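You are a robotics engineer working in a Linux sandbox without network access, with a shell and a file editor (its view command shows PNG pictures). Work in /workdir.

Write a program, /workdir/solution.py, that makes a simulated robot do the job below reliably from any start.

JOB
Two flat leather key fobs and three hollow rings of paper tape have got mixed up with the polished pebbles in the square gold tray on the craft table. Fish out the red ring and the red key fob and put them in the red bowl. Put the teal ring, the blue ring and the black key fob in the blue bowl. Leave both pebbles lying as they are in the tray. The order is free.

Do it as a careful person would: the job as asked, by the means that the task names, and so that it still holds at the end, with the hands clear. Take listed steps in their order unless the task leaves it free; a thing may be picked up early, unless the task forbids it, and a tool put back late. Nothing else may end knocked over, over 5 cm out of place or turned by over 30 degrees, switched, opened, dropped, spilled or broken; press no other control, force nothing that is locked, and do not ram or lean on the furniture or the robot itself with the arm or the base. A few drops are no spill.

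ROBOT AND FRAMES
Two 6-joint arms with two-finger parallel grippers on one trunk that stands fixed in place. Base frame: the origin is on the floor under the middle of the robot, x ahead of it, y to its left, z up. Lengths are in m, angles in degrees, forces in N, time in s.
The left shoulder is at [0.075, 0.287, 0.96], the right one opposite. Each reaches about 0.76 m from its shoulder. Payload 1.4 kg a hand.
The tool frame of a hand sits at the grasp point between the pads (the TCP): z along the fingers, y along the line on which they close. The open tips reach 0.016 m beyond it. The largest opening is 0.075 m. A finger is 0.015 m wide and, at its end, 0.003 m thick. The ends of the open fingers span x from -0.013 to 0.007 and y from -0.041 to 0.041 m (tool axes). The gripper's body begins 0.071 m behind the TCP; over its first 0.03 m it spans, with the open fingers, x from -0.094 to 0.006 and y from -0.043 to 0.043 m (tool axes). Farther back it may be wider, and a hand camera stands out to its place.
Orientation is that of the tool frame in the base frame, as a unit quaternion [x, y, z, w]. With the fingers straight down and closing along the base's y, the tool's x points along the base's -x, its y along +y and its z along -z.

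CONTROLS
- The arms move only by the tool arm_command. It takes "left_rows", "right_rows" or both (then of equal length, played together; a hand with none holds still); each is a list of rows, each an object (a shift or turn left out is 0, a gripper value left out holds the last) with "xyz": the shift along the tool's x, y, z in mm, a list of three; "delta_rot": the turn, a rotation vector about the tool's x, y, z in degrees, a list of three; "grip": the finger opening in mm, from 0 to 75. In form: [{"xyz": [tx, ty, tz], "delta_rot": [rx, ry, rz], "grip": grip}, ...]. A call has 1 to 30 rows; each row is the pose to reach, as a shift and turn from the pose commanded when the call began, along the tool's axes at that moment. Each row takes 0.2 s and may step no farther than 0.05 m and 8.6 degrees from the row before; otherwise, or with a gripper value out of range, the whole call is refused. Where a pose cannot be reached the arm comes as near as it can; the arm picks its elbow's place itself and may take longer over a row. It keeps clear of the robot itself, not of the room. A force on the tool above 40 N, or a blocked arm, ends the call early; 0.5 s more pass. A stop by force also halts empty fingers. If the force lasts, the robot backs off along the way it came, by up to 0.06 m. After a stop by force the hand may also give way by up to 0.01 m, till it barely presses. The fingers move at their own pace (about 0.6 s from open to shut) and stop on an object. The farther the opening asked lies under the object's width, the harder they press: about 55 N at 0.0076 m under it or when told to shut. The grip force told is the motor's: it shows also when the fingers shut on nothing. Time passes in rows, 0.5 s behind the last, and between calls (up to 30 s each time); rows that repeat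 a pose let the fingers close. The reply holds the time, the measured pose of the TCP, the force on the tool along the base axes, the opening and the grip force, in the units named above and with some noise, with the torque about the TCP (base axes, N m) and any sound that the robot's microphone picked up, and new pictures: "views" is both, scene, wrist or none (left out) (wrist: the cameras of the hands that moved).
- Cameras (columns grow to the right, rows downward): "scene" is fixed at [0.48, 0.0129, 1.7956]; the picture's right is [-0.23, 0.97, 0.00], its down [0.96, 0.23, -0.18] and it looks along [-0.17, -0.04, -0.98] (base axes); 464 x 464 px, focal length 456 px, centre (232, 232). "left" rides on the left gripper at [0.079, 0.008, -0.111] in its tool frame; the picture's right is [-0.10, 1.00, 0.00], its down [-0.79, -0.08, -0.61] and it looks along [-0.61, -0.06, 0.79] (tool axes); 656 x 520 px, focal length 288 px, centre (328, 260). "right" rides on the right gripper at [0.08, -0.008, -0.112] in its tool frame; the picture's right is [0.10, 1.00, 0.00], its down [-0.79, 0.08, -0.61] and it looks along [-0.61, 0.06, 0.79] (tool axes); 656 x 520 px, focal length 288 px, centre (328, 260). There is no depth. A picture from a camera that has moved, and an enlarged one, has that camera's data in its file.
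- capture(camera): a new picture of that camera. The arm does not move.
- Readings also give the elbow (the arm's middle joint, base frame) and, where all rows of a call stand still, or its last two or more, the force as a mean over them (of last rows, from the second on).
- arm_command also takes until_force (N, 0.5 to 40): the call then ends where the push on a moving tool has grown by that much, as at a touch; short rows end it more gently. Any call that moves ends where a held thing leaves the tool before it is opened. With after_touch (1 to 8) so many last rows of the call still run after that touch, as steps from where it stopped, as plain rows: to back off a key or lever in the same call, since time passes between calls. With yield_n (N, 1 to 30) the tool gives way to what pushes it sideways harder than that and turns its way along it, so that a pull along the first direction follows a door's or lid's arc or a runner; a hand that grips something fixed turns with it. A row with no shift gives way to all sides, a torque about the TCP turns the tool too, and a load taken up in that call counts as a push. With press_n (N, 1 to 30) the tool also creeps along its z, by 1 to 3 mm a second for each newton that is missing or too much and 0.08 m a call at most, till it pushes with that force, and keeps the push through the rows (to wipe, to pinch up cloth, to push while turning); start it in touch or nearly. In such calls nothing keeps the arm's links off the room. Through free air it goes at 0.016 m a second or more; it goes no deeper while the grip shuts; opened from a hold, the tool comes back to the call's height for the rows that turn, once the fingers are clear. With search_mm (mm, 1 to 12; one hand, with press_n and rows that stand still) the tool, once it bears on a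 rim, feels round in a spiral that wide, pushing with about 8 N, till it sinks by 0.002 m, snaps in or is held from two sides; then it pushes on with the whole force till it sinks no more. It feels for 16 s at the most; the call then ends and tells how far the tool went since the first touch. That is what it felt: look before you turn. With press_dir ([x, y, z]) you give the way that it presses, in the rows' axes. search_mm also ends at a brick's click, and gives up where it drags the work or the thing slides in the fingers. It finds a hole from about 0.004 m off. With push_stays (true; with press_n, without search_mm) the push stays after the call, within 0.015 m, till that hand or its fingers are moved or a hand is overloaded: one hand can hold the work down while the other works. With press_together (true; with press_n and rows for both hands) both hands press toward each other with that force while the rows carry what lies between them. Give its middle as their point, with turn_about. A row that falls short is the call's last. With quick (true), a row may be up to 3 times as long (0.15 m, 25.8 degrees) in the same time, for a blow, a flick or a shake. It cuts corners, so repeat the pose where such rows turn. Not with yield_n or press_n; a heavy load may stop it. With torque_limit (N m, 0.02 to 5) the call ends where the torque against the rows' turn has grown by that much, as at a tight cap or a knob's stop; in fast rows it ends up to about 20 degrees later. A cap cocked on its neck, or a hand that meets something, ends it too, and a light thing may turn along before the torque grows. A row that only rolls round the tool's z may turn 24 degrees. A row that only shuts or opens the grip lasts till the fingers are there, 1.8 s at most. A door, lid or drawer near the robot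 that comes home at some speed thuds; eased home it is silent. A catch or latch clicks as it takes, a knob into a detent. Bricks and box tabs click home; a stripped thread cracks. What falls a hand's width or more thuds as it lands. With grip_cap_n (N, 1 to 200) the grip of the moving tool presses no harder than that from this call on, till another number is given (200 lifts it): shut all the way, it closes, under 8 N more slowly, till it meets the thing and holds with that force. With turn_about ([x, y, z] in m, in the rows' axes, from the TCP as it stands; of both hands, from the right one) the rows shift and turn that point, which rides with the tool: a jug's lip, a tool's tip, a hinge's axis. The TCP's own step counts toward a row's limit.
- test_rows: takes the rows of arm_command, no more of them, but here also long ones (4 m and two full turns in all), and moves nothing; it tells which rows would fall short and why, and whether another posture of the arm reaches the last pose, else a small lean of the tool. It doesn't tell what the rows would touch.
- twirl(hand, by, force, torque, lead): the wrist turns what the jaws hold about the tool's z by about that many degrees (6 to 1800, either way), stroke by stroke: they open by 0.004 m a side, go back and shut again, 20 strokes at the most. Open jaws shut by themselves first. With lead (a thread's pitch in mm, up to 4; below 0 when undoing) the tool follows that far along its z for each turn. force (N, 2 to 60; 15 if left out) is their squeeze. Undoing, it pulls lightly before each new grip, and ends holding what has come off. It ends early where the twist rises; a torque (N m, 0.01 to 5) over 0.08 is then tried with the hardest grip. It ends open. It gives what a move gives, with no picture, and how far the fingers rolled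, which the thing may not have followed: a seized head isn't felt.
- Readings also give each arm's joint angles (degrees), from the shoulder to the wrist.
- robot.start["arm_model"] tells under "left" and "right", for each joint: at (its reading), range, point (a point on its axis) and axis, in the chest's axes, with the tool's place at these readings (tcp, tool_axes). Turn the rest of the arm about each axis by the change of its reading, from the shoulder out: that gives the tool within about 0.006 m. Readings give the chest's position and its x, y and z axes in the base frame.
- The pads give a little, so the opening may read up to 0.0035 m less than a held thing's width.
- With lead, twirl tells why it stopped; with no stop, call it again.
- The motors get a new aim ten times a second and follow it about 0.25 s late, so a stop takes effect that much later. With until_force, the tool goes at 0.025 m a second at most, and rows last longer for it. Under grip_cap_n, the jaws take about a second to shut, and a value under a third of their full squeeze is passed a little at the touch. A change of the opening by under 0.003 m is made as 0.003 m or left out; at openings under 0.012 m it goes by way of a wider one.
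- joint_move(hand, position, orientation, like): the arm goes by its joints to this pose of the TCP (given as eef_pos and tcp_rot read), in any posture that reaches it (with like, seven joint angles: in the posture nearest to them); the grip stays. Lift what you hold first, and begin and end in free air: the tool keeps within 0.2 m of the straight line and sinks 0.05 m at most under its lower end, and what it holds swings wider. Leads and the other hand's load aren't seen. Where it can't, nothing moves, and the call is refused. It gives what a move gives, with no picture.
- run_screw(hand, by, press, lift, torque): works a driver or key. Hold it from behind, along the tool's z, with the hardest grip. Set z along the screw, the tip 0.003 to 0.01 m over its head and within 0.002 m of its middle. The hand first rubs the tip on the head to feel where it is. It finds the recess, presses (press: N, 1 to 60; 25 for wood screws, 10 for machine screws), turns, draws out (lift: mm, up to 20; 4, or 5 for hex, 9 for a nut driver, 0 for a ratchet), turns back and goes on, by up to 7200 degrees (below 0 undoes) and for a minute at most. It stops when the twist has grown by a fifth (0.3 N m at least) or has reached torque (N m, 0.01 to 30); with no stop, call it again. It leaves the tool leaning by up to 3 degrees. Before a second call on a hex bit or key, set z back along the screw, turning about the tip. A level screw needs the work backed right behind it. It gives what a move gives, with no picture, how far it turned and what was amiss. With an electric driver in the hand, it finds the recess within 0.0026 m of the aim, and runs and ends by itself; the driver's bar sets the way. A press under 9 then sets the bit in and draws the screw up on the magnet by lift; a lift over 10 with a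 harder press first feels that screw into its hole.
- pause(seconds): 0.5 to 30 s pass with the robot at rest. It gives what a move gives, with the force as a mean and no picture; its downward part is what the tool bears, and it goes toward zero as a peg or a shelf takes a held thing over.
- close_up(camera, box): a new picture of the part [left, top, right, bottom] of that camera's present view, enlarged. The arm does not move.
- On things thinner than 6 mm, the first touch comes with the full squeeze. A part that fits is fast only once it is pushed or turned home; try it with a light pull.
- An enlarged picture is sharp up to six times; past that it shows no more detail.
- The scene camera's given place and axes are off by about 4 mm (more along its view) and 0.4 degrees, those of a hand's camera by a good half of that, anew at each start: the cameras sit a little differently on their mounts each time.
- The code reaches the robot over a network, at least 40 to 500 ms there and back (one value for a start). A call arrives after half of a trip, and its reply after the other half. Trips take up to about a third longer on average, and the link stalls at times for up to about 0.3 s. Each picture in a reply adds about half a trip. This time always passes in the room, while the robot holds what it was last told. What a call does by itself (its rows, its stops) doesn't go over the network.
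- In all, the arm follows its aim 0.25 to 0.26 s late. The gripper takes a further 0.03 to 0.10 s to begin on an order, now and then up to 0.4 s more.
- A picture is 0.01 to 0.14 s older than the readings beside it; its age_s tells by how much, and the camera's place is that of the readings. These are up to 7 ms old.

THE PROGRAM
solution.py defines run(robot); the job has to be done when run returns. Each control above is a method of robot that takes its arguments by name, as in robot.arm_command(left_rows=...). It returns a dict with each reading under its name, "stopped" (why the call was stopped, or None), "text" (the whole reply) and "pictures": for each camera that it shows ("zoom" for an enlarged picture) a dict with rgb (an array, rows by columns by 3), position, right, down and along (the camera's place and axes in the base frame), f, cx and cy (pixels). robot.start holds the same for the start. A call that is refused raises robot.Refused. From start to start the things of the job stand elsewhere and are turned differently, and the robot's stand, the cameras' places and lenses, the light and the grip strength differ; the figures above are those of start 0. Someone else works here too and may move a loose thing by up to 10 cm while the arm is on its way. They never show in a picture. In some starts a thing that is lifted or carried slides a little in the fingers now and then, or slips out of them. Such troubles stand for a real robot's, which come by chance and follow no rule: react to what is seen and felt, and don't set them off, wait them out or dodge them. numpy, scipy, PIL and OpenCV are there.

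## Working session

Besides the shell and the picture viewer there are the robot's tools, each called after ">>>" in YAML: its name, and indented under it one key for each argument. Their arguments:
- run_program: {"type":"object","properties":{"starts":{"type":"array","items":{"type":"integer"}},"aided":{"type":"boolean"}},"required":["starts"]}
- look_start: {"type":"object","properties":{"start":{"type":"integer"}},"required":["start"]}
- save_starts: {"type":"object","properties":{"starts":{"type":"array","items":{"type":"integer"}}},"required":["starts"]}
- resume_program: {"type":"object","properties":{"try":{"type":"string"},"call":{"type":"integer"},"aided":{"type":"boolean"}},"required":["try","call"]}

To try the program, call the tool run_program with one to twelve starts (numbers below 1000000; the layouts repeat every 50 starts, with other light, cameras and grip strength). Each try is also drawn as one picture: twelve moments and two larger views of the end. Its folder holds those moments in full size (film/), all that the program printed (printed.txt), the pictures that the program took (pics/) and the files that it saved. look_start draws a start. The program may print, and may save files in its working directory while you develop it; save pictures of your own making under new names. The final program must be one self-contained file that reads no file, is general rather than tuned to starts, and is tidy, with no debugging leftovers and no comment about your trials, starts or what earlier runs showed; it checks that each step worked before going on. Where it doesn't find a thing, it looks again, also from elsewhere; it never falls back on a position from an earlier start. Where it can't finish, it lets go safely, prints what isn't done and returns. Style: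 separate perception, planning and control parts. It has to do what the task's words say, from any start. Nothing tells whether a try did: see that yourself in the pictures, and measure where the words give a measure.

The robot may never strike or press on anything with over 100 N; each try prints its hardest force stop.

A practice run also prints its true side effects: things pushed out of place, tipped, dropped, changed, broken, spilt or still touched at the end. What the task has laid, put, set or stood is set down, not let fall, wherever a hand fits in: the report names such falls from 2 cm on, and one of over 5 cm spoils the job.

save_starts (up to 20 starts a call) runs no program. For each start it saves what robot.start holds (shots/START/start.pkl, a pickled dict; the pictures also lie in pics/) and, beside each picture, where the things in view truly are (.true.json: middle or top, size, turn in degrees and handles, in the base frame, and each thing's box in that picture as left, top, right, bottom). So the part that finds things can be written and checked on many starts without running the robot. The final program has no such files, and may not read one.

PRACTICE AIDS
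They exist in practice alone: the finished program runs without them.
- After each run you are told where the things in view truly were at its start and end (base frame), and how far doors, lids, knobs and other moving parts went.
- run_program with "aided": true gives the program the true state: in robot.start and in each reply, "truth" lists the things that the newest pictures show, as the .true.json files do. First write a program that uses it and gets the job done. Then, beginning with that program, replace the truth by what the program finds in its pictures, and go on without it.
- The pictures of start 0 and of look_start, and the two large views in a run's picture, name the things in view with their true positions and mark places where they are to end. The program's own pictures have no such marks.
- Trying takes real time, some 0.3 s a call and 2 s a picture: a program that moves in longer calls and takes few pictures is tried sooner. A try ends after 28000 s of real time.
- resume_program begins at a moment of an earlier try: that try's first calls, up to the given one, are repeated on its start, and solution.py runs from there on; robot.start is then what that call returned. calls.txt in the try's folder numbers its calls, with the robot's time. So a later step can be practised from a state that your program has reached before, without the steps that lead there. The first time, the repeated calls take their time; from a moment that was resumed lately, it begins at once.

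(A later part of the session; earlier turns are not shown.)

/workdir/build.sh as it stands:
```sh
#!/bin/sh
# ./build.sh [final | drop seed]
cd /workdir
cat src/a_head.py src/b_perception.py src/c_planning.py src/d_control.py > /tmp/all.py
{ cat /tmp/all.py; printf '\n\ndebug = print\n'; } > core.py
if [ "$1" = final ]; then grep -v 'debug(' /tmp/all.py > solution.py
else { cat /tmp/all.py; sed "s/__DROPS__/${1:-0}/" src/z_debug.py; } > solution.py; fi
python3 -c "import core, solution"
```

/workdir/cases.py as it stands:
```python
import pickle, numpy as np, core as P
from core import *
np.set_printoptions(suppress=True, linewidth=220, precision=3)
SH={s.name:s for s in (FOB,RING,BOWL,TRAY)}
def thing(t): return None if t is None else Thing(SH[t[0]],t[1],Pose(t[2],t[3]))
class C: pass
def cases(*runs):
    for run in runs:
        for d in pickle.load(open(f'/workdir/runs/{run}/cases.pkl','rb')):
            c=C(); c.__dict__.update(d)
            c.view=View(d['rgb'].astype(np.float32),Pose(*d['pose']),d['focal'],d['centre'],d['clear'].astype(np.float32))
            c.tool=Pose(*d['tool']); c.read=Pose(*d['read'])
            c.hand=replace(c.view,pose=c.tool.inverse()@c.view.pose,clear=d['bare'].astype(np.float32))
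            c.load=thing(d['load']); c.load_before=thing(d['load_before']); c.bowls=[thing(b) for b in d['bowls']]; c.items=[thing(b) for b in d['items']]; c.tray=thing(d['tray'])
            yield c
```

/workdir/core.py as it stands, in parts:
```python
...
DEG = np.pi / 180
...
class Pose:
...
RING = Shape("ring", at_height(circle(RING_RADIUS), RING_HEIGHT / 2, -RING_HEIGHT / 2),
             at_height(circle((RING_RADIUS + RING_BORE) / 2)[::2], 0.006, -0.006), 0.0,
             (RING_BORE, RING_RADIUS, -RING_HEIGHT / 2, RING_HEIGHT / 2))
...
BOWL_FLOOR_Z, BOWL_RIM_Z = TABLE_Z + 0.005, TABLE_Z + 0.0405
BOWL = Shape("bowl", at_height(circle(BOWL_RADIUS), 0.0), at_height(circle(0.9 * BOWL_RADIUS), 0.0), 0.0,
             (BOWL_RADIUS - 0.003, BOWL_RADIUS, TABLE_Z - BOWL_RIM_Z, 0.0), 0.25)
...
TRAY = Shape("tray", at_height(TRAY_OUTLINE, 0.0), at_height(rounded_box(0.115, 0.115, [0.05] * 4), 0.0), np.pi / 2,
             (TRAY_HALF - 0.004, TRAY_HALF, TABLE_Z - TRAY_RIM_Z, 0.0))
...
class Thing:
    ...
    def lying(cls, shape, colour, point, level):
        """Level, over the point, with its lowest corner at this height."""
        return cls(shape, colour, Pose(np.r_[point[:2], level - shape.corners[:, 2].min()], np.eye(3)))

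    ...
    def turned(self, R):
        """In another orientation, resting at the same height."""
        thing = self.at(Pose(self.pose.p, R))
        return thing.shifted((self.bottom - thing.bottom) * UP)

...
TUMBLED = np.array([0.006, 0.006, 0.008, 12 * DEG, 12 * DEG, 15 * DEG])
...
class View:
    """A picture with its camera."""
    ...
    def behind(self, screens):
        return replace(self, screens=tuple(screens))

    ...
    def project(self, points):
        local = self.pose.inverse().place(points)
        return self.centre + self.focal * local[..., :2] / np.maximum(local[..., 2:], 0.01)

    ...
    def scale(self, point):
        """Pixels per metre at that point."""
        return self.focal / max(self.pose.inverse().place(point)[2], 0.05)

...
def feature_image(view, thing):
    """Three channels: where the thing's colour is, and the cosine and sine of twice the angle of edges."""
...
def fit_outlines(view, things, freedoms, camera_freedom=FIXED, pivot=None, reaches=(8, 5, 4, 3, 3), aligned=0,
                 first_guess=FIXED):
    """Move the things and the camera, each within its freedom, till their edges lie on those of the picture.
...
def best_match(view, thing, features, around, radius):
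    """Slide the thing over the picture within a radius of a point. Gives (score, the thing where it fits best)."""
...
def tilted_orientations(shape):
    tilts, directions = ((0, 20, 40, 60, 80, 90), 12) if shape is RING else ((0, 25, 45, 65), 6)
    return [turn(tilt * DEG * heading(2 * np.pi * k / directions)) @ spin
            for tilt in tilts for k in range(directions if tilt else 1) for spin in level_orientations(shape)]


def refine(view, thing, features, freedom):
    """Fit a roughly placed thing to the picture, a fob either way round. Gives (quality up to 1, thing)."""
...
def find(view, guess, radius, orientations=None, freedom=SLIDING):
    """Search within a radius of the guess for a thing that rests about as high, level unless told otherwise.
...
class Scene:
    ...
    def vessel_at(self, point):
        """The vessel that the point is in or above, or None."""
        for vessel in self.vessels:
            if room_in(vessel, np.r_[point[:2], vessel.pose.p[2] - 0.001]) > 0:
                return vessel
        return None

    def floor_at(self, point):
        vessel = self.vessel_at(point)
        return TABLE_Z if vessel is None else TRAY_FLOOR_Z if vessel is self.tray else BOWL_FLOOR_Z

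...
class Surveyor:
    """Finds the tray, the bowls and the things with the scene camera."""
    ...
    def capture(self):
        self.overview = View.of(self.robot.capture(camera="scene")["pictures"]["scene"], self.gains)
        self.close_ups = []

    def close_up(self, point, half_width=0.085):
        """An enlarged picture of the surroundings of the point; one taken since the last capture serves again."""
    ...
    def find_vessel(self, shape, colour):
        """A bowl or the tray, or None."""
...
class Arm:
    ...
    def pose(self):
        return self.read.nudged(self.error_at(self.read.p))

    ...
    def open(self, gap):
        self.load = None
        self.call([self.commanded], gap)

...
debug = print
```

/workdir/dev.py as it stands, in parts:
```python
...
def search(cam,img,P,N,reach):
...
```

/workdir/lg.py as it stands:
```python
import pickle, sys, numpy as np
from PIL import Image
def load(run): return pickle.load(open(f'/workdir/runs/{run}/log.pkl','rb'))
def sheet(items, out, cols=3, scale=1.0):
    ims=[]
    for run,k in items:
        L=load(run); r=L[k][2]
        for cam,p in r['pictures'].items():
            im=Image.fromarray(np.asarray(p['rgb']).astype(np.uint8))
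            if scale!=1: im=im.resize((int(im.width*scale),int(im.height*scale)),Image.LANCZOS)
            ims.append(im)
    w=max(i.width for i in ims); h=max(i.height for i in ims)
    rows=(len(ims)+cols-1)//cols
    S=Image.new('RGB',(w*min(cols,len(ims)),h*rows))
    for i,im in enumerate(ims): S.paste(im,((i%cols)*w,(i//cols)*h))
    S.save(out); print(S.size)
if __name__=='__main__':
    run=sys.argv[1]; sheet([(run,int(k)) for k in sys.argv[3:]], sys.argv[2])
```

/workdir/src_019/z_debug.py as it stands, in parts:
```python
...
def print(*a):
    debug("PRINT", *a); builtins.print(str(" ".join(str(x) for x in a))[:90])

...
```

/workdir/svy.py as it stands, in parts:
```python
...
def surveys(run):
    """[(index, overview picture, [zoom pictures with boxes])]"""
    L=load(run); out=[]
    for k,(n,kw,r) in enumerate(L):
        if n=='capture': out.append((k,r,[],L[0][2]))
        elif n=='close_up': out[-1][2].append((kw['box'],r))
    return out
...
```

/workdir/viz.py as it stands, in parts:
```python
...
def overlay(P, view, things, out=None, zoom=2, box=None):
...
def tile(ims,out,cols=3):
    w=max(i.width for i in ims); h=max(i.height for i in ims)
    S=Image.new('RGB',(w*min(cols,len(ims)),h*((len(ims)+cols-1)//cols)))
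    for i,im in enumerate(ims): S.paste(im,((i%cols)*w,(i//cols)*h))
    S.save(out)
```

```bash
cd /workdir && sed -n 150,182p runs/023_start74/debug.txt | cut -c1-150; sed -n 356,432p runs/023_start74/debug.txt | grep -v "miss\|rise" | cut -c1-150; python3 - <<'EOF'
from lg import *
L=load('023_start74')
for k,(n,kw,r) in enumerate(L):
    if r.get('pictures'): print(k,n,list(r['pictures']),kw.get('box',''),end=' | ')
EOF
```

```text
      rise -6.2 lag 6.5
TEST DROP red ring [ 0.565 -0.224  0.902]
PRINT Setback: test drop
      rise -10.6 lag -0.6
      [log 86 ['scene'] ]
      [log 87 ['zoom'] ]
  gold tray 1.00 [ 0.4714 -0.0065  0.845 ] first 1.00
      [log 88 ['zoom'] ]
  red bowl 1.00 [ 0.5743 -0.268   0.8405] first 1.00
      [log 89 ['zoom'] ]
  blue bowl 1.00 [0.5411 0.2163 0.8405] first 1.00
  red ring 0.56 [ 0.5456 -0.2578  0.8276] tilt 57
  teal ring 1.00 [0.5209 0.0491 0.812 ] tilt 0
  blue ring 0.94 [ 0.4066 -0.0062  0.812 ] tilt 0
  red key fob 0.84 [ 0.5728 -0.2701  0.8068] tilt 0
  black key fob 1.00 [0.4511 0.0585 0.8058] tilt 0
  pebbles [array([ 0.485, -0.004]), array([ 0.56 , -0.001])]
TASK red ring 2
      [log 91 ['right'] ]
      rise -46.6 lag -2.7
    look around [ 0.564 -0.226  0.899] 0.59 [ 0.533 -0.289  0.831]
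      [log 94 ['right'] ]
      rise -46.7 lag -4.4
    look around [ 0.574 -0.268  0.84 ] 0.61 [ 0.577 -0.213  0.819]
      [log 97 ['right'] ]
      rise -45.7 lag -3.1
    look around [ 0.471 -0.006  0.845] 0.00 [0.522 0.049 0.811]
      [log 100 ['right'] ]
      rise -48.9 lag -4.6
    look around [ 0.523 -0.137  0.843] 0.56 [ 0.568 -0.227  0.83 ]
PRINT Setback: the red ring is not to be seen
      [log 102 ['scene'] ]
      [log 103 ['zoom'] ]
TEST DROP teal ring [0.554 0.17  0.884]
PRINT Setback: test drop
      [log 202 ['scene'] ]
      [log 203 ['zoom'] ]
  gold tray 1.00 [ 0.4712 -0.0064  0.845 ] first 1.00
      [log 204 ['zoom'] ]
  red bowl 1.00 [ 0.5743 -0.268   0.8405] first 1.00
      [log 205 ['zoom'] ]
  blue bowl 1.00 [0.5411 0.2163 0.8405] first 1.00
  red ring 0.48 [ 0.5447 -0.2576  0.8278] tilt 58
  teal ring 0.47 [0.5344 0.1825 0.8281] tilt 65
  blue ring 0.92 [ 0.4065 -0.0062  0.812 ] tilt 0
  red key fob 0.84 [ 0.5728 -0.2701  0.8068] tilt 0
  black key fob 0.91 [0.5382 0.2187 0.8068] tilt 0
  pebbles [array([ 0.484, -0.004]), array([ 0.56 , -0.003])]
TASK teal ring 2
      [log 207 ['left'] ]
    look around [0.553 0.17  0.884] 0.95 [0.533 0.183 0.826]
    plan left direct True lean 9 closing [-0.29  0.96] width 0.016 gap 0.026 cost 10.8 of 21.6
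      [log 210 ['left'] ]
    seen 0.98 [-2.1 -1.4  0.1] tilt 88
    support [0.95 0.98] sight [1.  0.8] tilt 90 moved [-0.6  3.   3.4]
    error [-5.1 -3.8 -2.2] [1.3 1.6 3. ] mount 1.00
    plan left direct True lean 9 closing [-0.28  0.96] width 0.016 gap 0.026 cost 6.6 of 17.4
      [log 213 ['left'] ]
    seen 0.89 [ 1.1  1.2 -1.1] tilt 89
    support [0.95 1.  ] sight [0.9 0.8] tilt 89 moved [ 1.1 -0.1 -2.1]
    error [-5.5 -5.5 -2.8] [1.4 1.7 3. ] mount 1.00
      down [ -0.2   1.3 -21.8] [-0.3 -0.  -0.3] lag 8.1 of 14.7 F [-0.8, -0.4, -1.1]
      down [ -0.5   0.9 -14. ] [0.1 0.  0.1] lag 5.9 of 14.7 F [6.3, -2.1, 0.0]
      down [-1.4  0.5 -7.4] [0.  0.2 0.1] lag 4.4 of 14.7 F [6.8, -1.7, 0.2]
      down [ 1.8 -0.7 -3.4] [-0.  -0.1 -0. ] lag 6.4 of 14.7 F [8.5, -2.4, 0.0]
      down [ 0.4 -0.4 -2.3] [0.  0.2 0. ] lag 4.1 of 14.7 F [6.5, -1.6, 0.2]
      down [ 0.2 -0.6 -0.5] [0.  0.4 0. ] lag 3.6 of 14.7 F [5.3, -1.3, 1.1]
    gap 0.0158 force 6.3 at [ 0.8 -0.4 -0.7]
    release cost 10.8 lean 20 closing [0.17 0.98] seat [ 24.1  -4.2 -32. ]
      [log 223 ['left'] ]
    in hand 0.88 [-0.7 -0.3  2.2 -0.  -1.1  0. ]
    bowl 1.00 [ 0.3 -0.2 -0.5] tilt 1
    error [-7.2 -6.2 -4.3] [0.7 1.8 3.3] mount 1.00
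      [log 226 ['left'] ]
    in hand 0.97 [ 0.   0.1 -0.3  0.  -2.5 -0.1]
    bowl 0.98 [-0.2 -0.1 -0.6] tilt 0
    error [-6.9 -6.1 -3.7] [0.6 1.9 3.1] mount 1.00
      down [ -0.9  -0.9 -29.7] [0.1 0.5 0. ] lag 2.8 of 15.4 F [3.7, -1.2, 1.0]
      down [ -0.1  -0.3 -22.6] [0.1 0.4 0.1] lag -0.1 of 15.4 F [2.1, 0.5, 0.7]
      down [ -0.9   0.3 -17.6] [0.1 0.6 0.1] lag -5.1 of 15.4 F [-2.2, 0.9, 0.2]
      down [-0.1 -0.1 -8.5] [0.1 0.1 0. ] lag -6.0 of 15.4 F [-3.3, 1.0, 0.1]
      down [-0.4  0.3 -8.2] [0.1 0.1 0. ] lag -8.2 of 15.4 F [0.0, 0.5, 2.1]
      down [-0.3  0.4 -6.1] [0.1 0.1 0. ] lag -8.3 of 15.4 F [-0.9, -0.2, 2.3]
      down [ 0.2  0.1 -3. ] [-0.3 -0.2 -0. ] lag -7.2 of 15.4 F [-2.1, -1.3, 0.8]
      down [-0.2  0.   0.5] [-0.3 -0.2 -0. ] lag -7.8 of 15.4 F [0.3, 0.4, 2.2]
    released at [0.5654 0.2122 0.8298] bottom 0.8080 gap 0.0158
      [log 237 ['scene'] ]
      [log 238 ['zoom'] ]
  gold tray 1.00 [ 0.4712 -0.0064  0.845 ] first 1.00
      [log 239 ['zoom'] ]
  red bowl 1.00 [ 0.5743 -0.268   0.8405] first 1.00
      [log 240 ['zoom'] ]
  blue bowl 1.00 [0.541  0.2163 0.8405] first 1.00
  red ring 0.53 [ 0.5451 -0.2577  0.8277] tilt 58
0 start ['scene', 'right', 'left']  | 4 capture ['scene']  | 5 close_up ['zoom'] [121, 176, 317, 372] | 6 close_up ['zoom'] [63, 203, 150, 289] | 7 close_up ['zoom'] [261, 316, 351, 406] | 9 arm_command ['right']  | 12 arm_command ['right']  | 28 capture ['scene']  | 29 close_up ['zoom'] [121, 176, 317, 372] | 30 close_up ['zoom'] [33, 215, 120, 302] | 31 close_up ['zoom'] [261, 316, 351, 406] | 32 close_up ['zoom'] [94, 222, 179, 307] | 34 arm_command ['right']  | 37 arm_command ['right']  | 49 arm_command ['right']  | 53 arm_command ['right']  | 63 capture ['scene']  | 64 close_up ['zoom'] [121, 176, 317, 372] |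 65 close_up ['zoom'] [33, 215, 120, 302] | 66 close_up ['zoom'] [261, 316, 351, 406] | 68 arm_command ['right']  | 72 arm_command ['right']  | 86 capture ['scene']  | 87 close_up ['zoom'] [121, 176, 317, 372] | 88 close_up ['zoom'] [33, 215, 120, 302] | 89 close_up ['zoom'] [261, 316, 351, 406] | 91 arm_command ['right']  | 94 arm_command ['right']  | 97 arm_command ['right']  | 100 arm_command ['right']  | 102 capture ['scene']  | 103 close_up ['zoom'] [121, 176, 317, 372] | 104 close_up ['zoom'] [33, 215, 120, 302] | 105 close_up ['zoom'] [261, 316, 351, 406] | 107 arm_command ['right']  | 110 arm_command ['right']  | 113 arm_command ['right']  | 116 arm_command ['right']  | 118 capture ['scene']  | 119 close_up ['zoom'] [121, 176, 317, 372] | 120 close_up ['zoom'] [33, 215, 120, 302] | 121 close_up ['zoom'] [261, 316, 351, 406] | 123 arm_command ['left']  | 130 arm_command ['left']  | 147 capture ['scene']  | 148 close_up ['zoom'] [121, 176, 317, 372] | 149 close_up ['zoom'] [33, 215, 120, 302] | 150 close_up ['zoom'] [261, 316, 351, 406] | 151 close_up ['zoom'] [273, 240, 358, 325] | 153 arm_command ['left']  | 156 arm_command ['left']  | 166 arm_command ['left']  | 170 arm_command ['left']  | 179 capture ['scene']  | 180 close_up ['zoom'] [121, 176, 317, 372] | 181 close_up ['zoom'] [33, 215, 120, 302] | 182 close_up ['zoom'] [261, 316, 351, 406] | 184 arm_command ['left']  | 187 arm_command ['left']  | 202 capture ['scene']  | 203 close_up ['zoom'] [121, 176, 317, 372] | 204 close_up ['zoom'] [33, 215, 120, 302] | 205 close_up ['zoom'] [261, 316, 351, 406] | 207 arm_command ['left']  | 210 arm_command ['left']  | 213 arm_command ['left']  | 223 arm_command ['left']  | 226 arm_command ['left']  | 237 capture ['scene']  | 238 close_up ['zoom'] [121, 176, 317, 372] |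 239 close_up ['zoom'] [33, 215, 120, 302] | 240 close_up ['zoom'] [261, 316, 351, 406] | 242 arm_command ['left']  | 245 arm_command ['left']  | 259 capture ['scene']  | 260 close_up ['zoom'] [121, 176, 317, 372] | 261 close_up ['zoom'] [33, 215, 120, 302] | 262 close_up ['zoom'] [261, 316, 351, 406] | 264 arm_command ['left']  | 269 arm_command ['left']  | 279 arm_command ['left']  | 285 arm_command ['left']  | 295 capture ['scene']  | 296 close_up ['zoom'] [121, 176, 317, 372] | 297 close_up ['zoom'] [33, 215, 120, 302] | 298 close_up ['zoom'] [261, 316, 351, 406] | 300 arm_command ['left']  | 305 arm_command ['left']  | 318 arm_command ['left']  | 324 arm_command ['left']  | 328 arm_command ['left']  | 334 arm_command ['left']  | 338 arm_command ['left']  | 345 arm_command ['left']  | 352 capture ['scene']  | 353 close_up ['zoom'] [121, 176, 317, 372] | 354 close_up ['zoom'] [33, 215, 120, 302] | 355 close_up ['zoom'] [261, 316, 351, 406] | 357 arm_command ['right']  | 360 arm_command ['right']  | 363 arm_command ['right']  | 366 arm_command ['right']  | 368 capture ['scene']  | 369 close_up ['zoom'] [121, 176, 317, 372] | 370 close_up ['zoom'] [33, 215, 120, 302] | 371 close_up ['zoom'] [261, 316, 351, 406] | 373 arm_command ['right']  | 376 arm_command ['right']  | 379 arm_command ['right']  | 382 arm_command ['right']  | 384 capture ['scene']  | 385 close_up ['zoom'] [121, 176, 317, 372] | 386 close_up ['zoom'] [33, 215, 120, 302] | 387 close_up ['zoom'] [261, 316, 351, 406] | 389 arm_command ['right']  | 392 arm_command ['right']  | 395 arm_command ['right']  | 398 arm_command ['right']  | 400 capture ['scene']  | 401 close_up ['zoom'] [121, 176, 317, 372] | 402 close_up ['zoom'] [33, 215, 120, 302] | 403 close_up ['zoom'] [261, 316, 351, 406] | 405 arm_command ['right']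  | 408 arm_command ['right']  | 411 arm_command ['right']  | 414 arm_command ['right']  | 416 capture ['scene']  | 417 close_up ['zoom'] [121, 176, 317, 372] | 418 close_up ['zoom'] [33, 215, 120, 302] | 419 close_up ['zoom'] [261, 316, 351, 406] | 421 arm_command ['right']  | 424 arm_command ['right']  | 427 arm_command ['right']  | 430 arm_command ['right']  | 432 capture ['scene']  | 433 close_up ['zoom'] [121, 176, 317, 372] | 434 close_up ['zoom'] [33, 215, 120, 302] | 435 close_up ['zoom'] [261, 316, 351, 406] | 437 arm_command ['right']  | 440 arm_command ['right']  | 443 arm_command ['right']  | 446 arm_command ['right']  | 456 arm_command ['right']  | 459 arm_command ['right']  | 469 capture ['scene']  | 470 close_up ['zoom'] [121, 176, 317, 372] | 471 close_up ['zoom'] [33, 215, 120, 302] | 472 close_up ['zoom'] [261, 316, 351, 406] | 
```

```bash
cd /workdir && python3 - <<'EOF'
from lg import *
sheet([('023_start74',k) for k in (88,205,240,298,355,471)]+[('023_start71',k) for k in [k for k,(n,kw,r) in enumerate(load('023_start71')) if n=='close_up'][-2:]]+[('023_start74',472)],'view/a.png',3,0.8)
sheet([('023_start74',k) for k in (91,94,207,440)],'view/b.png',2,0.9)
EOF
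```

```text
(1113, 1113)
(1180, 936)
```

View /workdir/view/a.png

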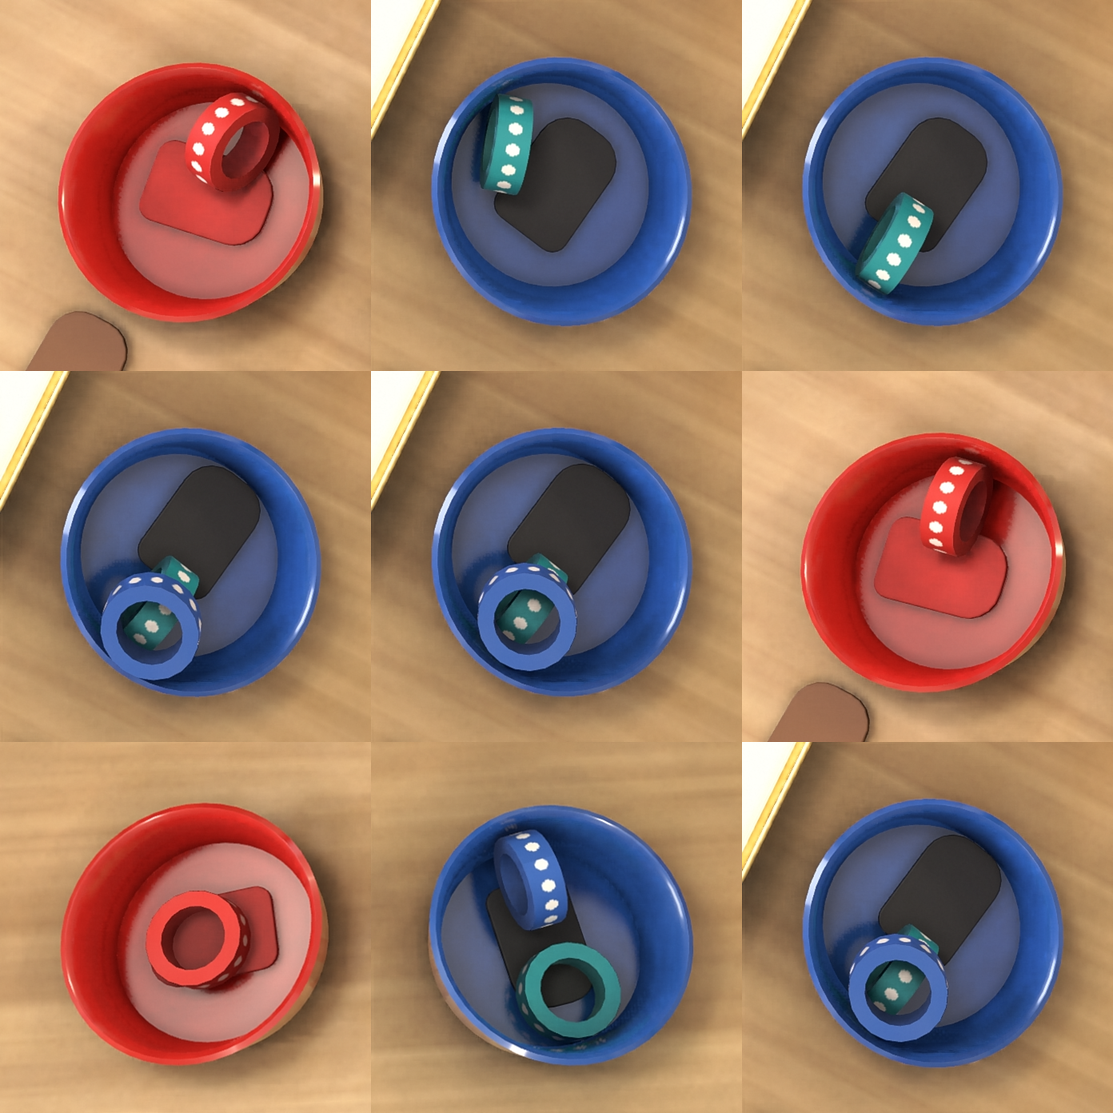

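View /workdir/view/b.png

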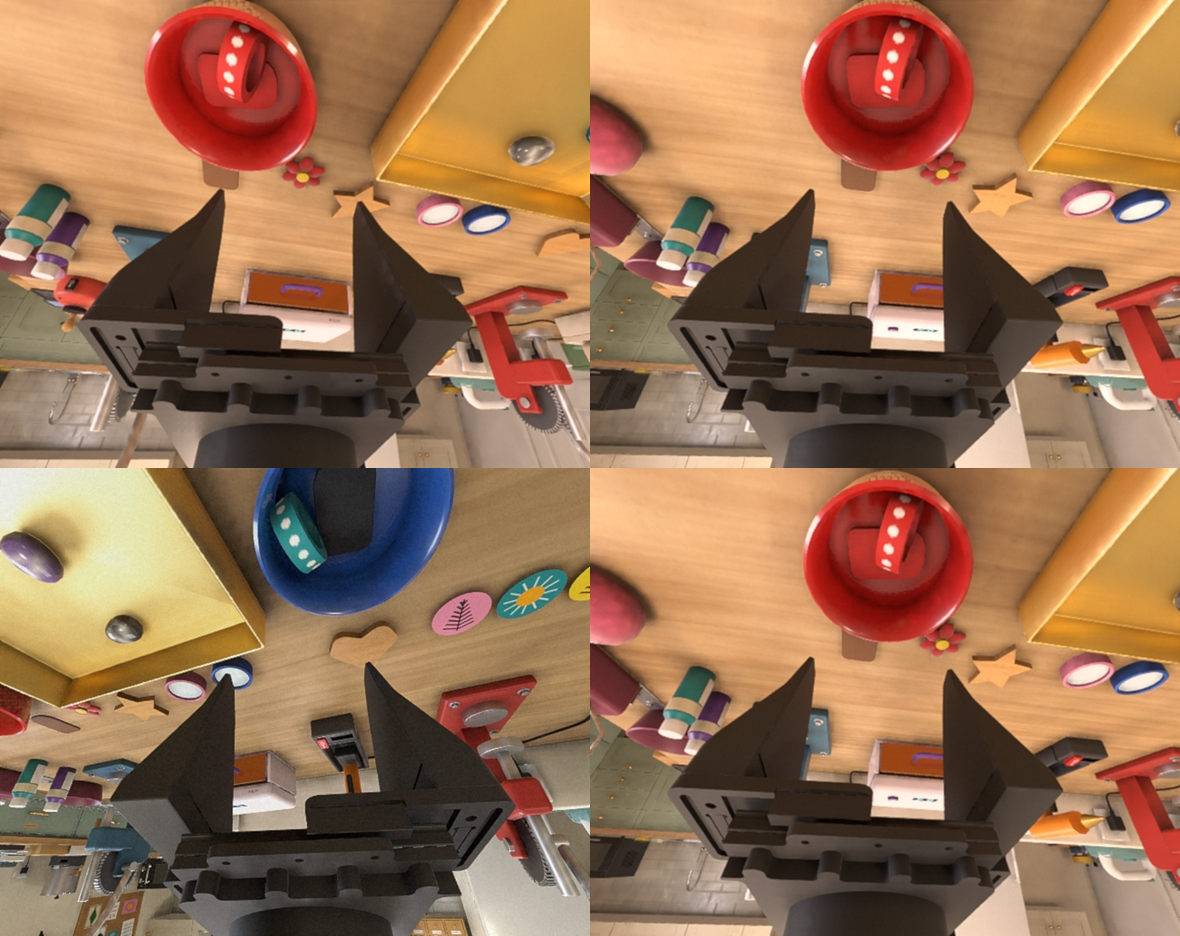

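```bash
cd /workdir && ./build.sh 0 && cat viz.py && cat > t35.py <<'EOF'
from cases import *; from viz import *; import svy, sys, time
P.debug=lambda *a:None
ims=[]
for run,k,col,bc in (('023_start74',86,'red','red'),('023_start74',202,'teal','blue'),('023_start74',237,'teal','blue'),('023_start74',469,'red','red')):
    sv=[s for s in svy.surveys(run) if s[0]==k][0]
    S=Surveyor(svy.Cam(sv)); S.capture(); bowl=S.find_vessel(BOWL,bc); view=S.close_up(bowl.pose.p)
    guess=Thing.lying(RING,col,bowl.pose.p,BOWL_FLOOR_Z); F=feature_image(view,guess)
    ms=sorted([best_match(view,guess.turned(R),F,guess.pose.p,0.04) for R in tilted_orientations(RING)],key=lambda m:-m[0])
    print(run,k)
    res=[]
    for i,(s,t) in enumerate(ms[:30]):
        q,f=refine(view,best_match(view,t,F,t.pose.p,0.012)[1],F,TUMBLED)
        fit=fit_outlines(view,[f],[TUMBLED],reaches=(3,))
        res.append((q,f)); 
        if i<12 or q>0.6: print(f'  {i} s {s:.2f} tilt {t.tilt/DEG:.0f} -> q {q:.2f} sup {fit.support[0]:.2f} tilt {f.tilt/DEG:.0f} {f.pose.p}')
    for q,f in (res[0],max(res,key=lambda r:r[0])):
        m=view.project(f.pose.p); h=0.04*view.scale(f.pose.p)
        ims.append(overlay(P,view,[f],box=(m[0]-h,m[1]-h,m[0]+h,m[1]+h)).resize((400,400)))
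tile(ims,'view/a.png',4)
EOF
python3 t35.py
```

```text
from PIL import Image, ImageDraw
import numpy as np
def overlay(P, view, things, out=None, zoom=2, box=None):
    im=Image.fromarray(view.rgb.clip(0,255).astype(np.uint8)).resize((view.rgb.shape[1]*zoom,view.rgb.shape[0]*zoom),Image.BICUBIC)
    d=ImageDraw.Draw(im)
    for t in things:
        pts,n=P.model_edges(view,t); px=view.project(pts)
        off,found,ins=P.find_edges(view,P.contrast_image(view,t.shape),px,n,3)
        ins=ins&view.shows(t,pts); found=found&ins
        for (x,y),o,f,s in zip((px+.5)*zoom,off,found,ins):
            c=(0,255,0) if f and abs(o)<1.5 else ((255,255,255) if s else (90,90,90))
            d.ellipse((x-1.5,y-1.5,x+1.5,y+1.5),fill=c)
    if box: im=im.crop([int(b*zoom) for b in box])
    if out: im.save(out)
    return im
def tile(ims,out,cols=3):
    w=max(i.width for i in ims); h=max(i.height for i in ims)
    S=Image.new('RGB',(w*min(cols,len(ims)),h*((len(ims)+cols-1)//cols)))
    for i,im in enumerate(ims): S.paste(im,((i%cols)*w,(i//cols)*h))
    S.save(out)
023_start74 86
  0 s 1.12 tilt 80 -> q 0.44 sup 0.41 tilt 78 [ 0.58  -0.268  0.83 ]
  1 s 1.09 tilt 90 -> q 0.37 sup 0.38 tilt 86 [ 0.567 -0.251  0.826]
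  2 s 1.09 tilt 90 -> q 0.34 sup 0.35 tilt 87 [ 0.567 -0.251  0.825]
  3 s 1.08 tilt 60 -> q 0.26 sup 0.24 tilt 48 [ 0.567 -0.252  0.827]
  4 s 1.05 tilt 60 -> q 0.61 sup 0.50 tilt 57 [ 0.546 -0.256  0.834]
  5 s 1.05 tilt 60 -> q 0.31 sup 0.30 tilt 52 [ 0.571 -0.256  0.83 ]
  6 s 1.04 tilt 60 -> q 0.42 sup 0.36 tilt 72 [ 0.537 -0.262  0.833]
  7 s 1.03 tilt 80 -> q 0.26 sup 0.28 tilt 73 [ 0.575 -0.254  0.831]
  8 s 1.03 tilt 90 -> q 0.61 sup 0.50 tilt 87 [ 0.544 -0.258  0.824]
  9 s 1.03 tilt 90 -> q 0.61 sup 0.50 tilt 87 [ 0.544 -0.258  0.824]
  10 s 1.00 tilt 80 -> q 0.52 sup 0.50 tilt 79 [ 0.538 -0.254  0.826]
  11 s 1.00 tilt 80 -> q 0.50 sup 0.48 tilt 86 [ 0.583 -0.266  0.832]
023_start74 202
  0 s 1.05 tilt 90 -> q 0.42 sup 0.33 tilt 87 [0.534 0.186 0.823]
  1 s 1.04 tilt 90 -> q 0.36 sup 0.39 tilt 85 [0.534 0.186 0.825]
  2 s 1.02 tilt 90 -> q 0.36 sup 0.45 tilt 87 [0.535 0.187 0.821]
  3 s 1.01 tilt 60 -> q 0.52 sup 0.29 tilt 65 [0.534 0.183 0.827]
  4 s 1.00 tilt 90 -> q 0.39 sup 0.42 tilt 89 [0.535 0.186 0.823]
  5 s 1.00 tilt 80 -> q 0.47 sup 0.73 tilt 89 [0.53  0.185 0.83 ]
  6 s 0.99 tilt 80 -> q 0.48 sup 0.55 tilt 84 [0.535 0.183 0.827]
  7 s 0.94 tilt 80 -> q 0.47 sup 0.49 tilt 78 [0.535 0.181 0.826]
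  8 s 0.91 tilt 60 -> q 0.41 sup 0.37 tilt 63 [0.536 0.182 0.82 ]
  9 s 0.86 tilt 40 -> q 0.51 sup 0.49 tilt 46 [0.536 0.18  0.82 ]
  10 s 0.86 tilt 40 -> q 0.37 sup 0.45 tilt 51 [0.536 0.181 0.821]
  11 s 0.80 tilt 60 -> q 0.39 sup 0.42 tilt 79 [0.535 0.188 0.814]
023_start74 237
  0 s 1.46 tilt 90 -> q 0.88 sup 0.86 tilt 88 [0.57  0.214 0.825]
  1 s 1.44 tilt 90 -> q 0.78 sup 0.89 tilt 89 [0.57  0.215 0.821]
  2 s 1.37 tilt 80 -> q 0.77 sup 0.75 tilt 78 [0.571 0.216 0.826]
  3 s 1.09 tilt 80 -> q 0.41 sup 0.39 tilt 81 [0.572 0.208 0.837]
  4 s 1.04 tilt 60 -> q 0.53 sup 0.41 tilt 63 [0.571 0.208 0.842]
  5 s 0.89 tilt 40 -> q 0.39 sup 0.42 tilt 44 [0.57  0.21  0.824]
  6 s 0.87 tilt 60 -> q 0.33 sup 0.35 tilt 53 [0.571 0.217 0.824]
  7 s 0.86 tilt 60 -> q 0.25 sup 0.42 tilt 67 [0.574 0.21  0.825]
  8 s 0.81 tilt 40 -> q 0.26 sup 0.32 tilt 52 [0.572 0.211 0.834]
  9 s 0.81 tilt 40 -> q 0.28 sup 0.29 tilt 46 [0.571 0.215 0.809]
  10 s 0.81 tilt 60 -> q 0.31 sup 0.24 tilt 65 [0.57  0.215 0.819]
  11 s 0.80 tilt 80 -> q 0.38 sup 0.42 tilt 84 [0.572 0.21  0.832]
023_start74 469
  0 s 1.10 tilt 80 -> q 0.45 sup 0.45 tilt 77 [ 0.579 -0.256  0.831]
  1 s 1.10 tilt 60 -> q 0.24 sup 0.22 tilt 50 [ 0.57  -0.255  0.825]
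  2 s 1.07 tilt 60 -> q 0.33 sup 0.34 tilt 53 [ 0.574 -0.258  0.832]
  3 s 1.04 tilt 90 -> q 0.39 sup 0.36 tilt 84 [ 0.57  -0.254  0.824]
  4 s 1.04 tilt 90 -> q 0.35 sup 0.38 tilt 85 [ 0.57  -0.253  0.829]
  5 s 1.04 tilt 80 -> q 0.39 sup 0.44 tilt 72 [ 0.579 -0.257  0.83 ]
  6 s 1.04 tilt 90 -> q 0.42 sup 0.42 tilt 84 [ 0.582 -0.256  0.829]
  7 s 1.03 tilt 80 -> q 0.38 sup 0.37 tilt 80 [ 0.57  -0.255  0.826]
  8 s 1.03 tilt 90 -> q 0.45 sup 0.42 tilt 85 [ 0.582 -0.256  0.83 ]
  9 s 1.02 tilt 80 -> q 0.35 sup 0.33 tilt 87 [ 0.57  -0.253  0.825]
  10 s 1.00 tilt 80 -> q 0.34 sup 0.38 tilt 81 [ 0.57  -0.255  0.823]
  11 s 1.00 tilt 60 -> q 0.53 sup 0.50 tilt 61 [ 0.549 -0.261  0.824]
```

View /workdir/view/a.png

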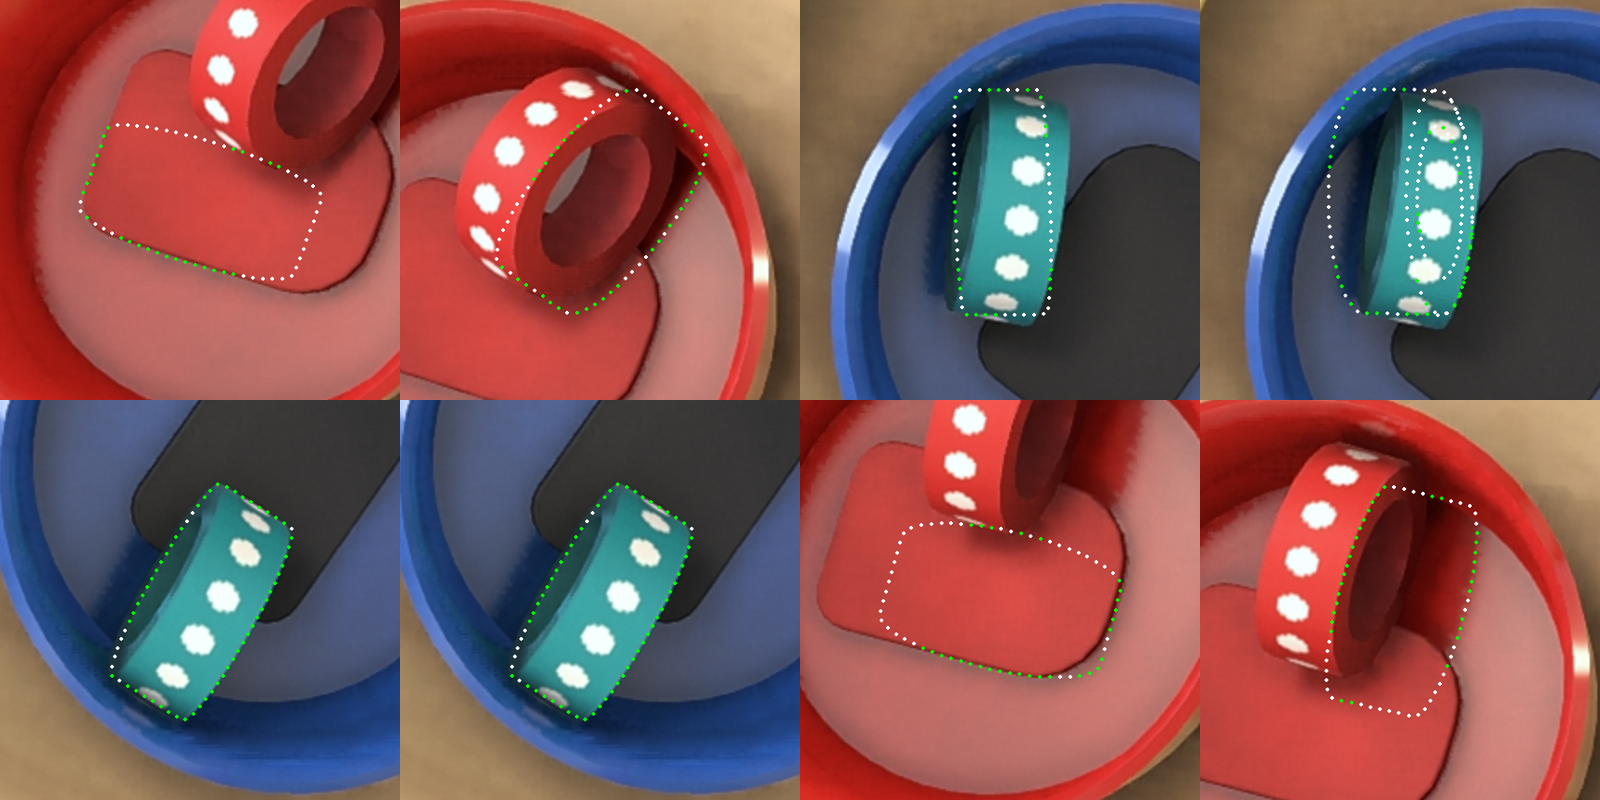

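```bash
cd /workdir && grep -E "^  (red|teal|blue) ring [01]\.[0-9]+ .* tilt ([3-9][0-9])" runs/0{07,08,09,10,17,19,23}_*/debug.txt 2>/dev/null | awk -F'[: ]+' '{print $1,$2,$3}' | sort | uniq -c; cat > t36.py <<'EOF'
# collects close-ups with tilted rings: (run, k, colour, view, middle, radius, level)
import re, glob, os
from cases import *; import svy
P.debug=lambda *a:None
out=[]; seen=set()
for d in sorted(glob.glob('runs/0*_start*')):
    run=os.path.basename(d)
    if int(run[:3])<7 or not os.path.exists(d+'/log.pkl'): continue
    k=None; want=[]
    for line in open(d+'/debug.txt'):
        m=re.search(r"\[log (\d+) \['scene'\]",line)
        if m: k=int(m[1])
        m=re.match(r"  (red|teal|blue) ring ([01]\.\d+) \[(.*)\] tilt (\d+)",line)
        if m and (int(m[4])>=25):
            p=np.array(m[3].split(),float); key=(run,m[1],tuple(np.round(p[:2]/0.012)))
            if key not in seen: seen.add(key); want.append((k,m[1],p))
    if run=='023_start74': want.append((237,'teal',np.array([.57,.214,.825])))
    if not want: continue
    svs={s[0]:s for s in svy.surveys(run)}
    for k,col,p in want:
        S=Surveyor(svy.Cam(svs[k])); S.capture()
        sc=Scene(S.find_vessel(TRAY,'gold'))
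        for c in('red','blue'): sc.bowls[c]=S.find_vessel(BOWL,c)
        ves=sc.vessel_at(p)
        if ves is not None and ves is not sc.tray: out.append((run,k,col,S.close_up(ves.pose.p),ves.pose.p,0.04,BOWL_FLOOR_Z))
        else: out.append((run,k,col,S.close_up(p).behind([sc.tray]),p,0.03,sc.floor_at(p)))
        print(run,k,col,p,ves and ves.name)
pickle.dump([(r,k,c,(v.rgb.astype(np.float16),v.pose.p,v.pose.R,v.focal,v.centre,[(s.pose.p,s.pose.R) for s in v.screens]),m,rad,l) for r,k,c,v,m,rad,l in out],open('/tmp/tilted.pkl','wb'))
EOF
timeout 550 python3 t36.py
```

```text
      8 runs/007_start10/debug.txt blue ring
     20 runs/007_start10/debug.txt red ring
      1 runs/007_start8/debug.txt red ring
      2 runs/008_start10/debug.txt blue ring
      1 runs/008_start10/debug.txt red ring
      1 runs/008_start9/debug.txt blue ring
      1 runs/009_start12/debug.txt blue ring
      1 runs/009_start14/debug.txt teal ring
      1 runs/010_start17/debug.txt red ring
      2 runs/010_start18/debug.txt red ring
      1 runs/019_start53/debug.txt blue ring
      2 runs/019_start53/debug.txt red ring
      1 runs/019_start67/debug.txt red ring
      7 runs/019_start67/debug.txt teal ring
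      2 runs/023_start71/debug.txt blue ring
      1 runs/023_start71/debug.txt red ring
     16 runs/023_start74/debug.txt red ring
      2 runs/023_start74/debug.txt teal ring
007_start10 106 red [ 0.529 -0.158  0.823] None
007_start10 148 red [ 0.649 -0.181  0.823] None
007_start10 356 blue [0.674 0.535 0.823] None
007_start10 373 blue [0.686 0.537 0.823] None
007_start8 98 red [ 0.533 -0.15   0.823] None
008_start10 100 red [ 0.533 -0.15   0.823] None
008_start10 280 blue [0.528 0.268 0.827] blue bowl
008_start10 312 blue [0.516 0.3   0.827] blue bowl
008_start9 311 blue [0.429 0.276 0.825] blue bowl
009_start12 291 blue [0.389 0.198 0.822] None
009_start14 209 teal [0.516 0.174 0.828] blue bowl
010_start17 147 red [ 0.489 -0.252  0.824] red bowl
010_start18 105 red [ 0.51  -0.26   0.822] None
010_start18 142 red [ 0.457 -0.276  0.828] red bowl
019_start53 94 red [ 0.432 -0.199  0.828] red bowl
019_start53 318 blue [0.422 0.3   0.823] blue bowl
019_start67 94 red [ 0.535 -0.14   0.822] None
019_start67 218 teal [0.505 0.123 0.826] gold tray
019_start67 351 teal [0.419 0.237 0.827] blue bowl
023_start71 83 red [ 0.477 -0.103  0.822] None
023_start71 252 blue [0.407 0.353 0.827] blue bowl
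023_start74 86 red [ 0.546 -0.258  0.828] red bowl
023_start74 147 red [ 0.546 -0.258  0.828] red bowl
023_start74 179 red [ 0.546 -0.258  0.828] red bowl
023_start74 202 teal [0.534 0.182 0.828] blue bowl
023_start74 237 teal [0.57  0.214 0.827] blue bowl
023_start74 469 red [ 0.58  -0.257  0.828] red bowl
023_start74 237 teal [0.57  0.214 0.825] blue bowl
```

```bash
cd /workdir && cat > t37.py <<'EOF'
# tilted search on the collected close-ups
from cases import *; from viz import *; import sys, time
P.debug=lambda *a:None
ims=[]; qs=[]; t0=time.process_time()
for i,(r,k,c,(rgb,p,R,f,cen,scr),m,rad,l) in enumerate(pickle.load(open('/tmp/tilted.pkl','rb'))):
    if (r,k) in (('023_start74',147),('023_start74',179)) or i==27: continue
    view=View(rgb.astype(np.float32),Pose(p,R),f,cen,np.ones(rgb.shape[:2],np.float32),tuple(Thing(TRAY,'gold',Pose(*s)) for s in scr))
    q,t=P.find(view,Thing.lying(RING,c,m,l),rad,P.tilted_orientations(RING),P.TUMBLED)
    qs.append(q); mm=view.project(t.pose.p); h=0.04*view.scale(t.pose.p)
    im=overlay(P,view,[t],box=(mm[0]-h,mm[1]-h,mm[0]+h,mm[1]+h)).resize((260,260)); ImageDraw.Draw(im).text((3,3),f'{r[:3]}_{r[9:]}:{k} q{q:.2f} t{t.tilt/DEG:.0f}',fill=(0,0,0)); ims.append(im)
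print(np.round(qs,2), 'mean',np.mean(qs).round(3),'cpu',round((time.process_time()-t0)/len(qs),2))
tile(ims,sys.argv[1],7)
EOF
python3 t37.py view/a.png
```

```text
[0.66 0.39 0.41 0.42 0.89 0.91 0.69 0.98 0.9  1.   1.   0.94 0.96 0.73 0.95 0.99 0.68 1.   0.81 1.   0.73 0.61 0.62 0.88 0.47] mean 0.785 cpu 0.91
```

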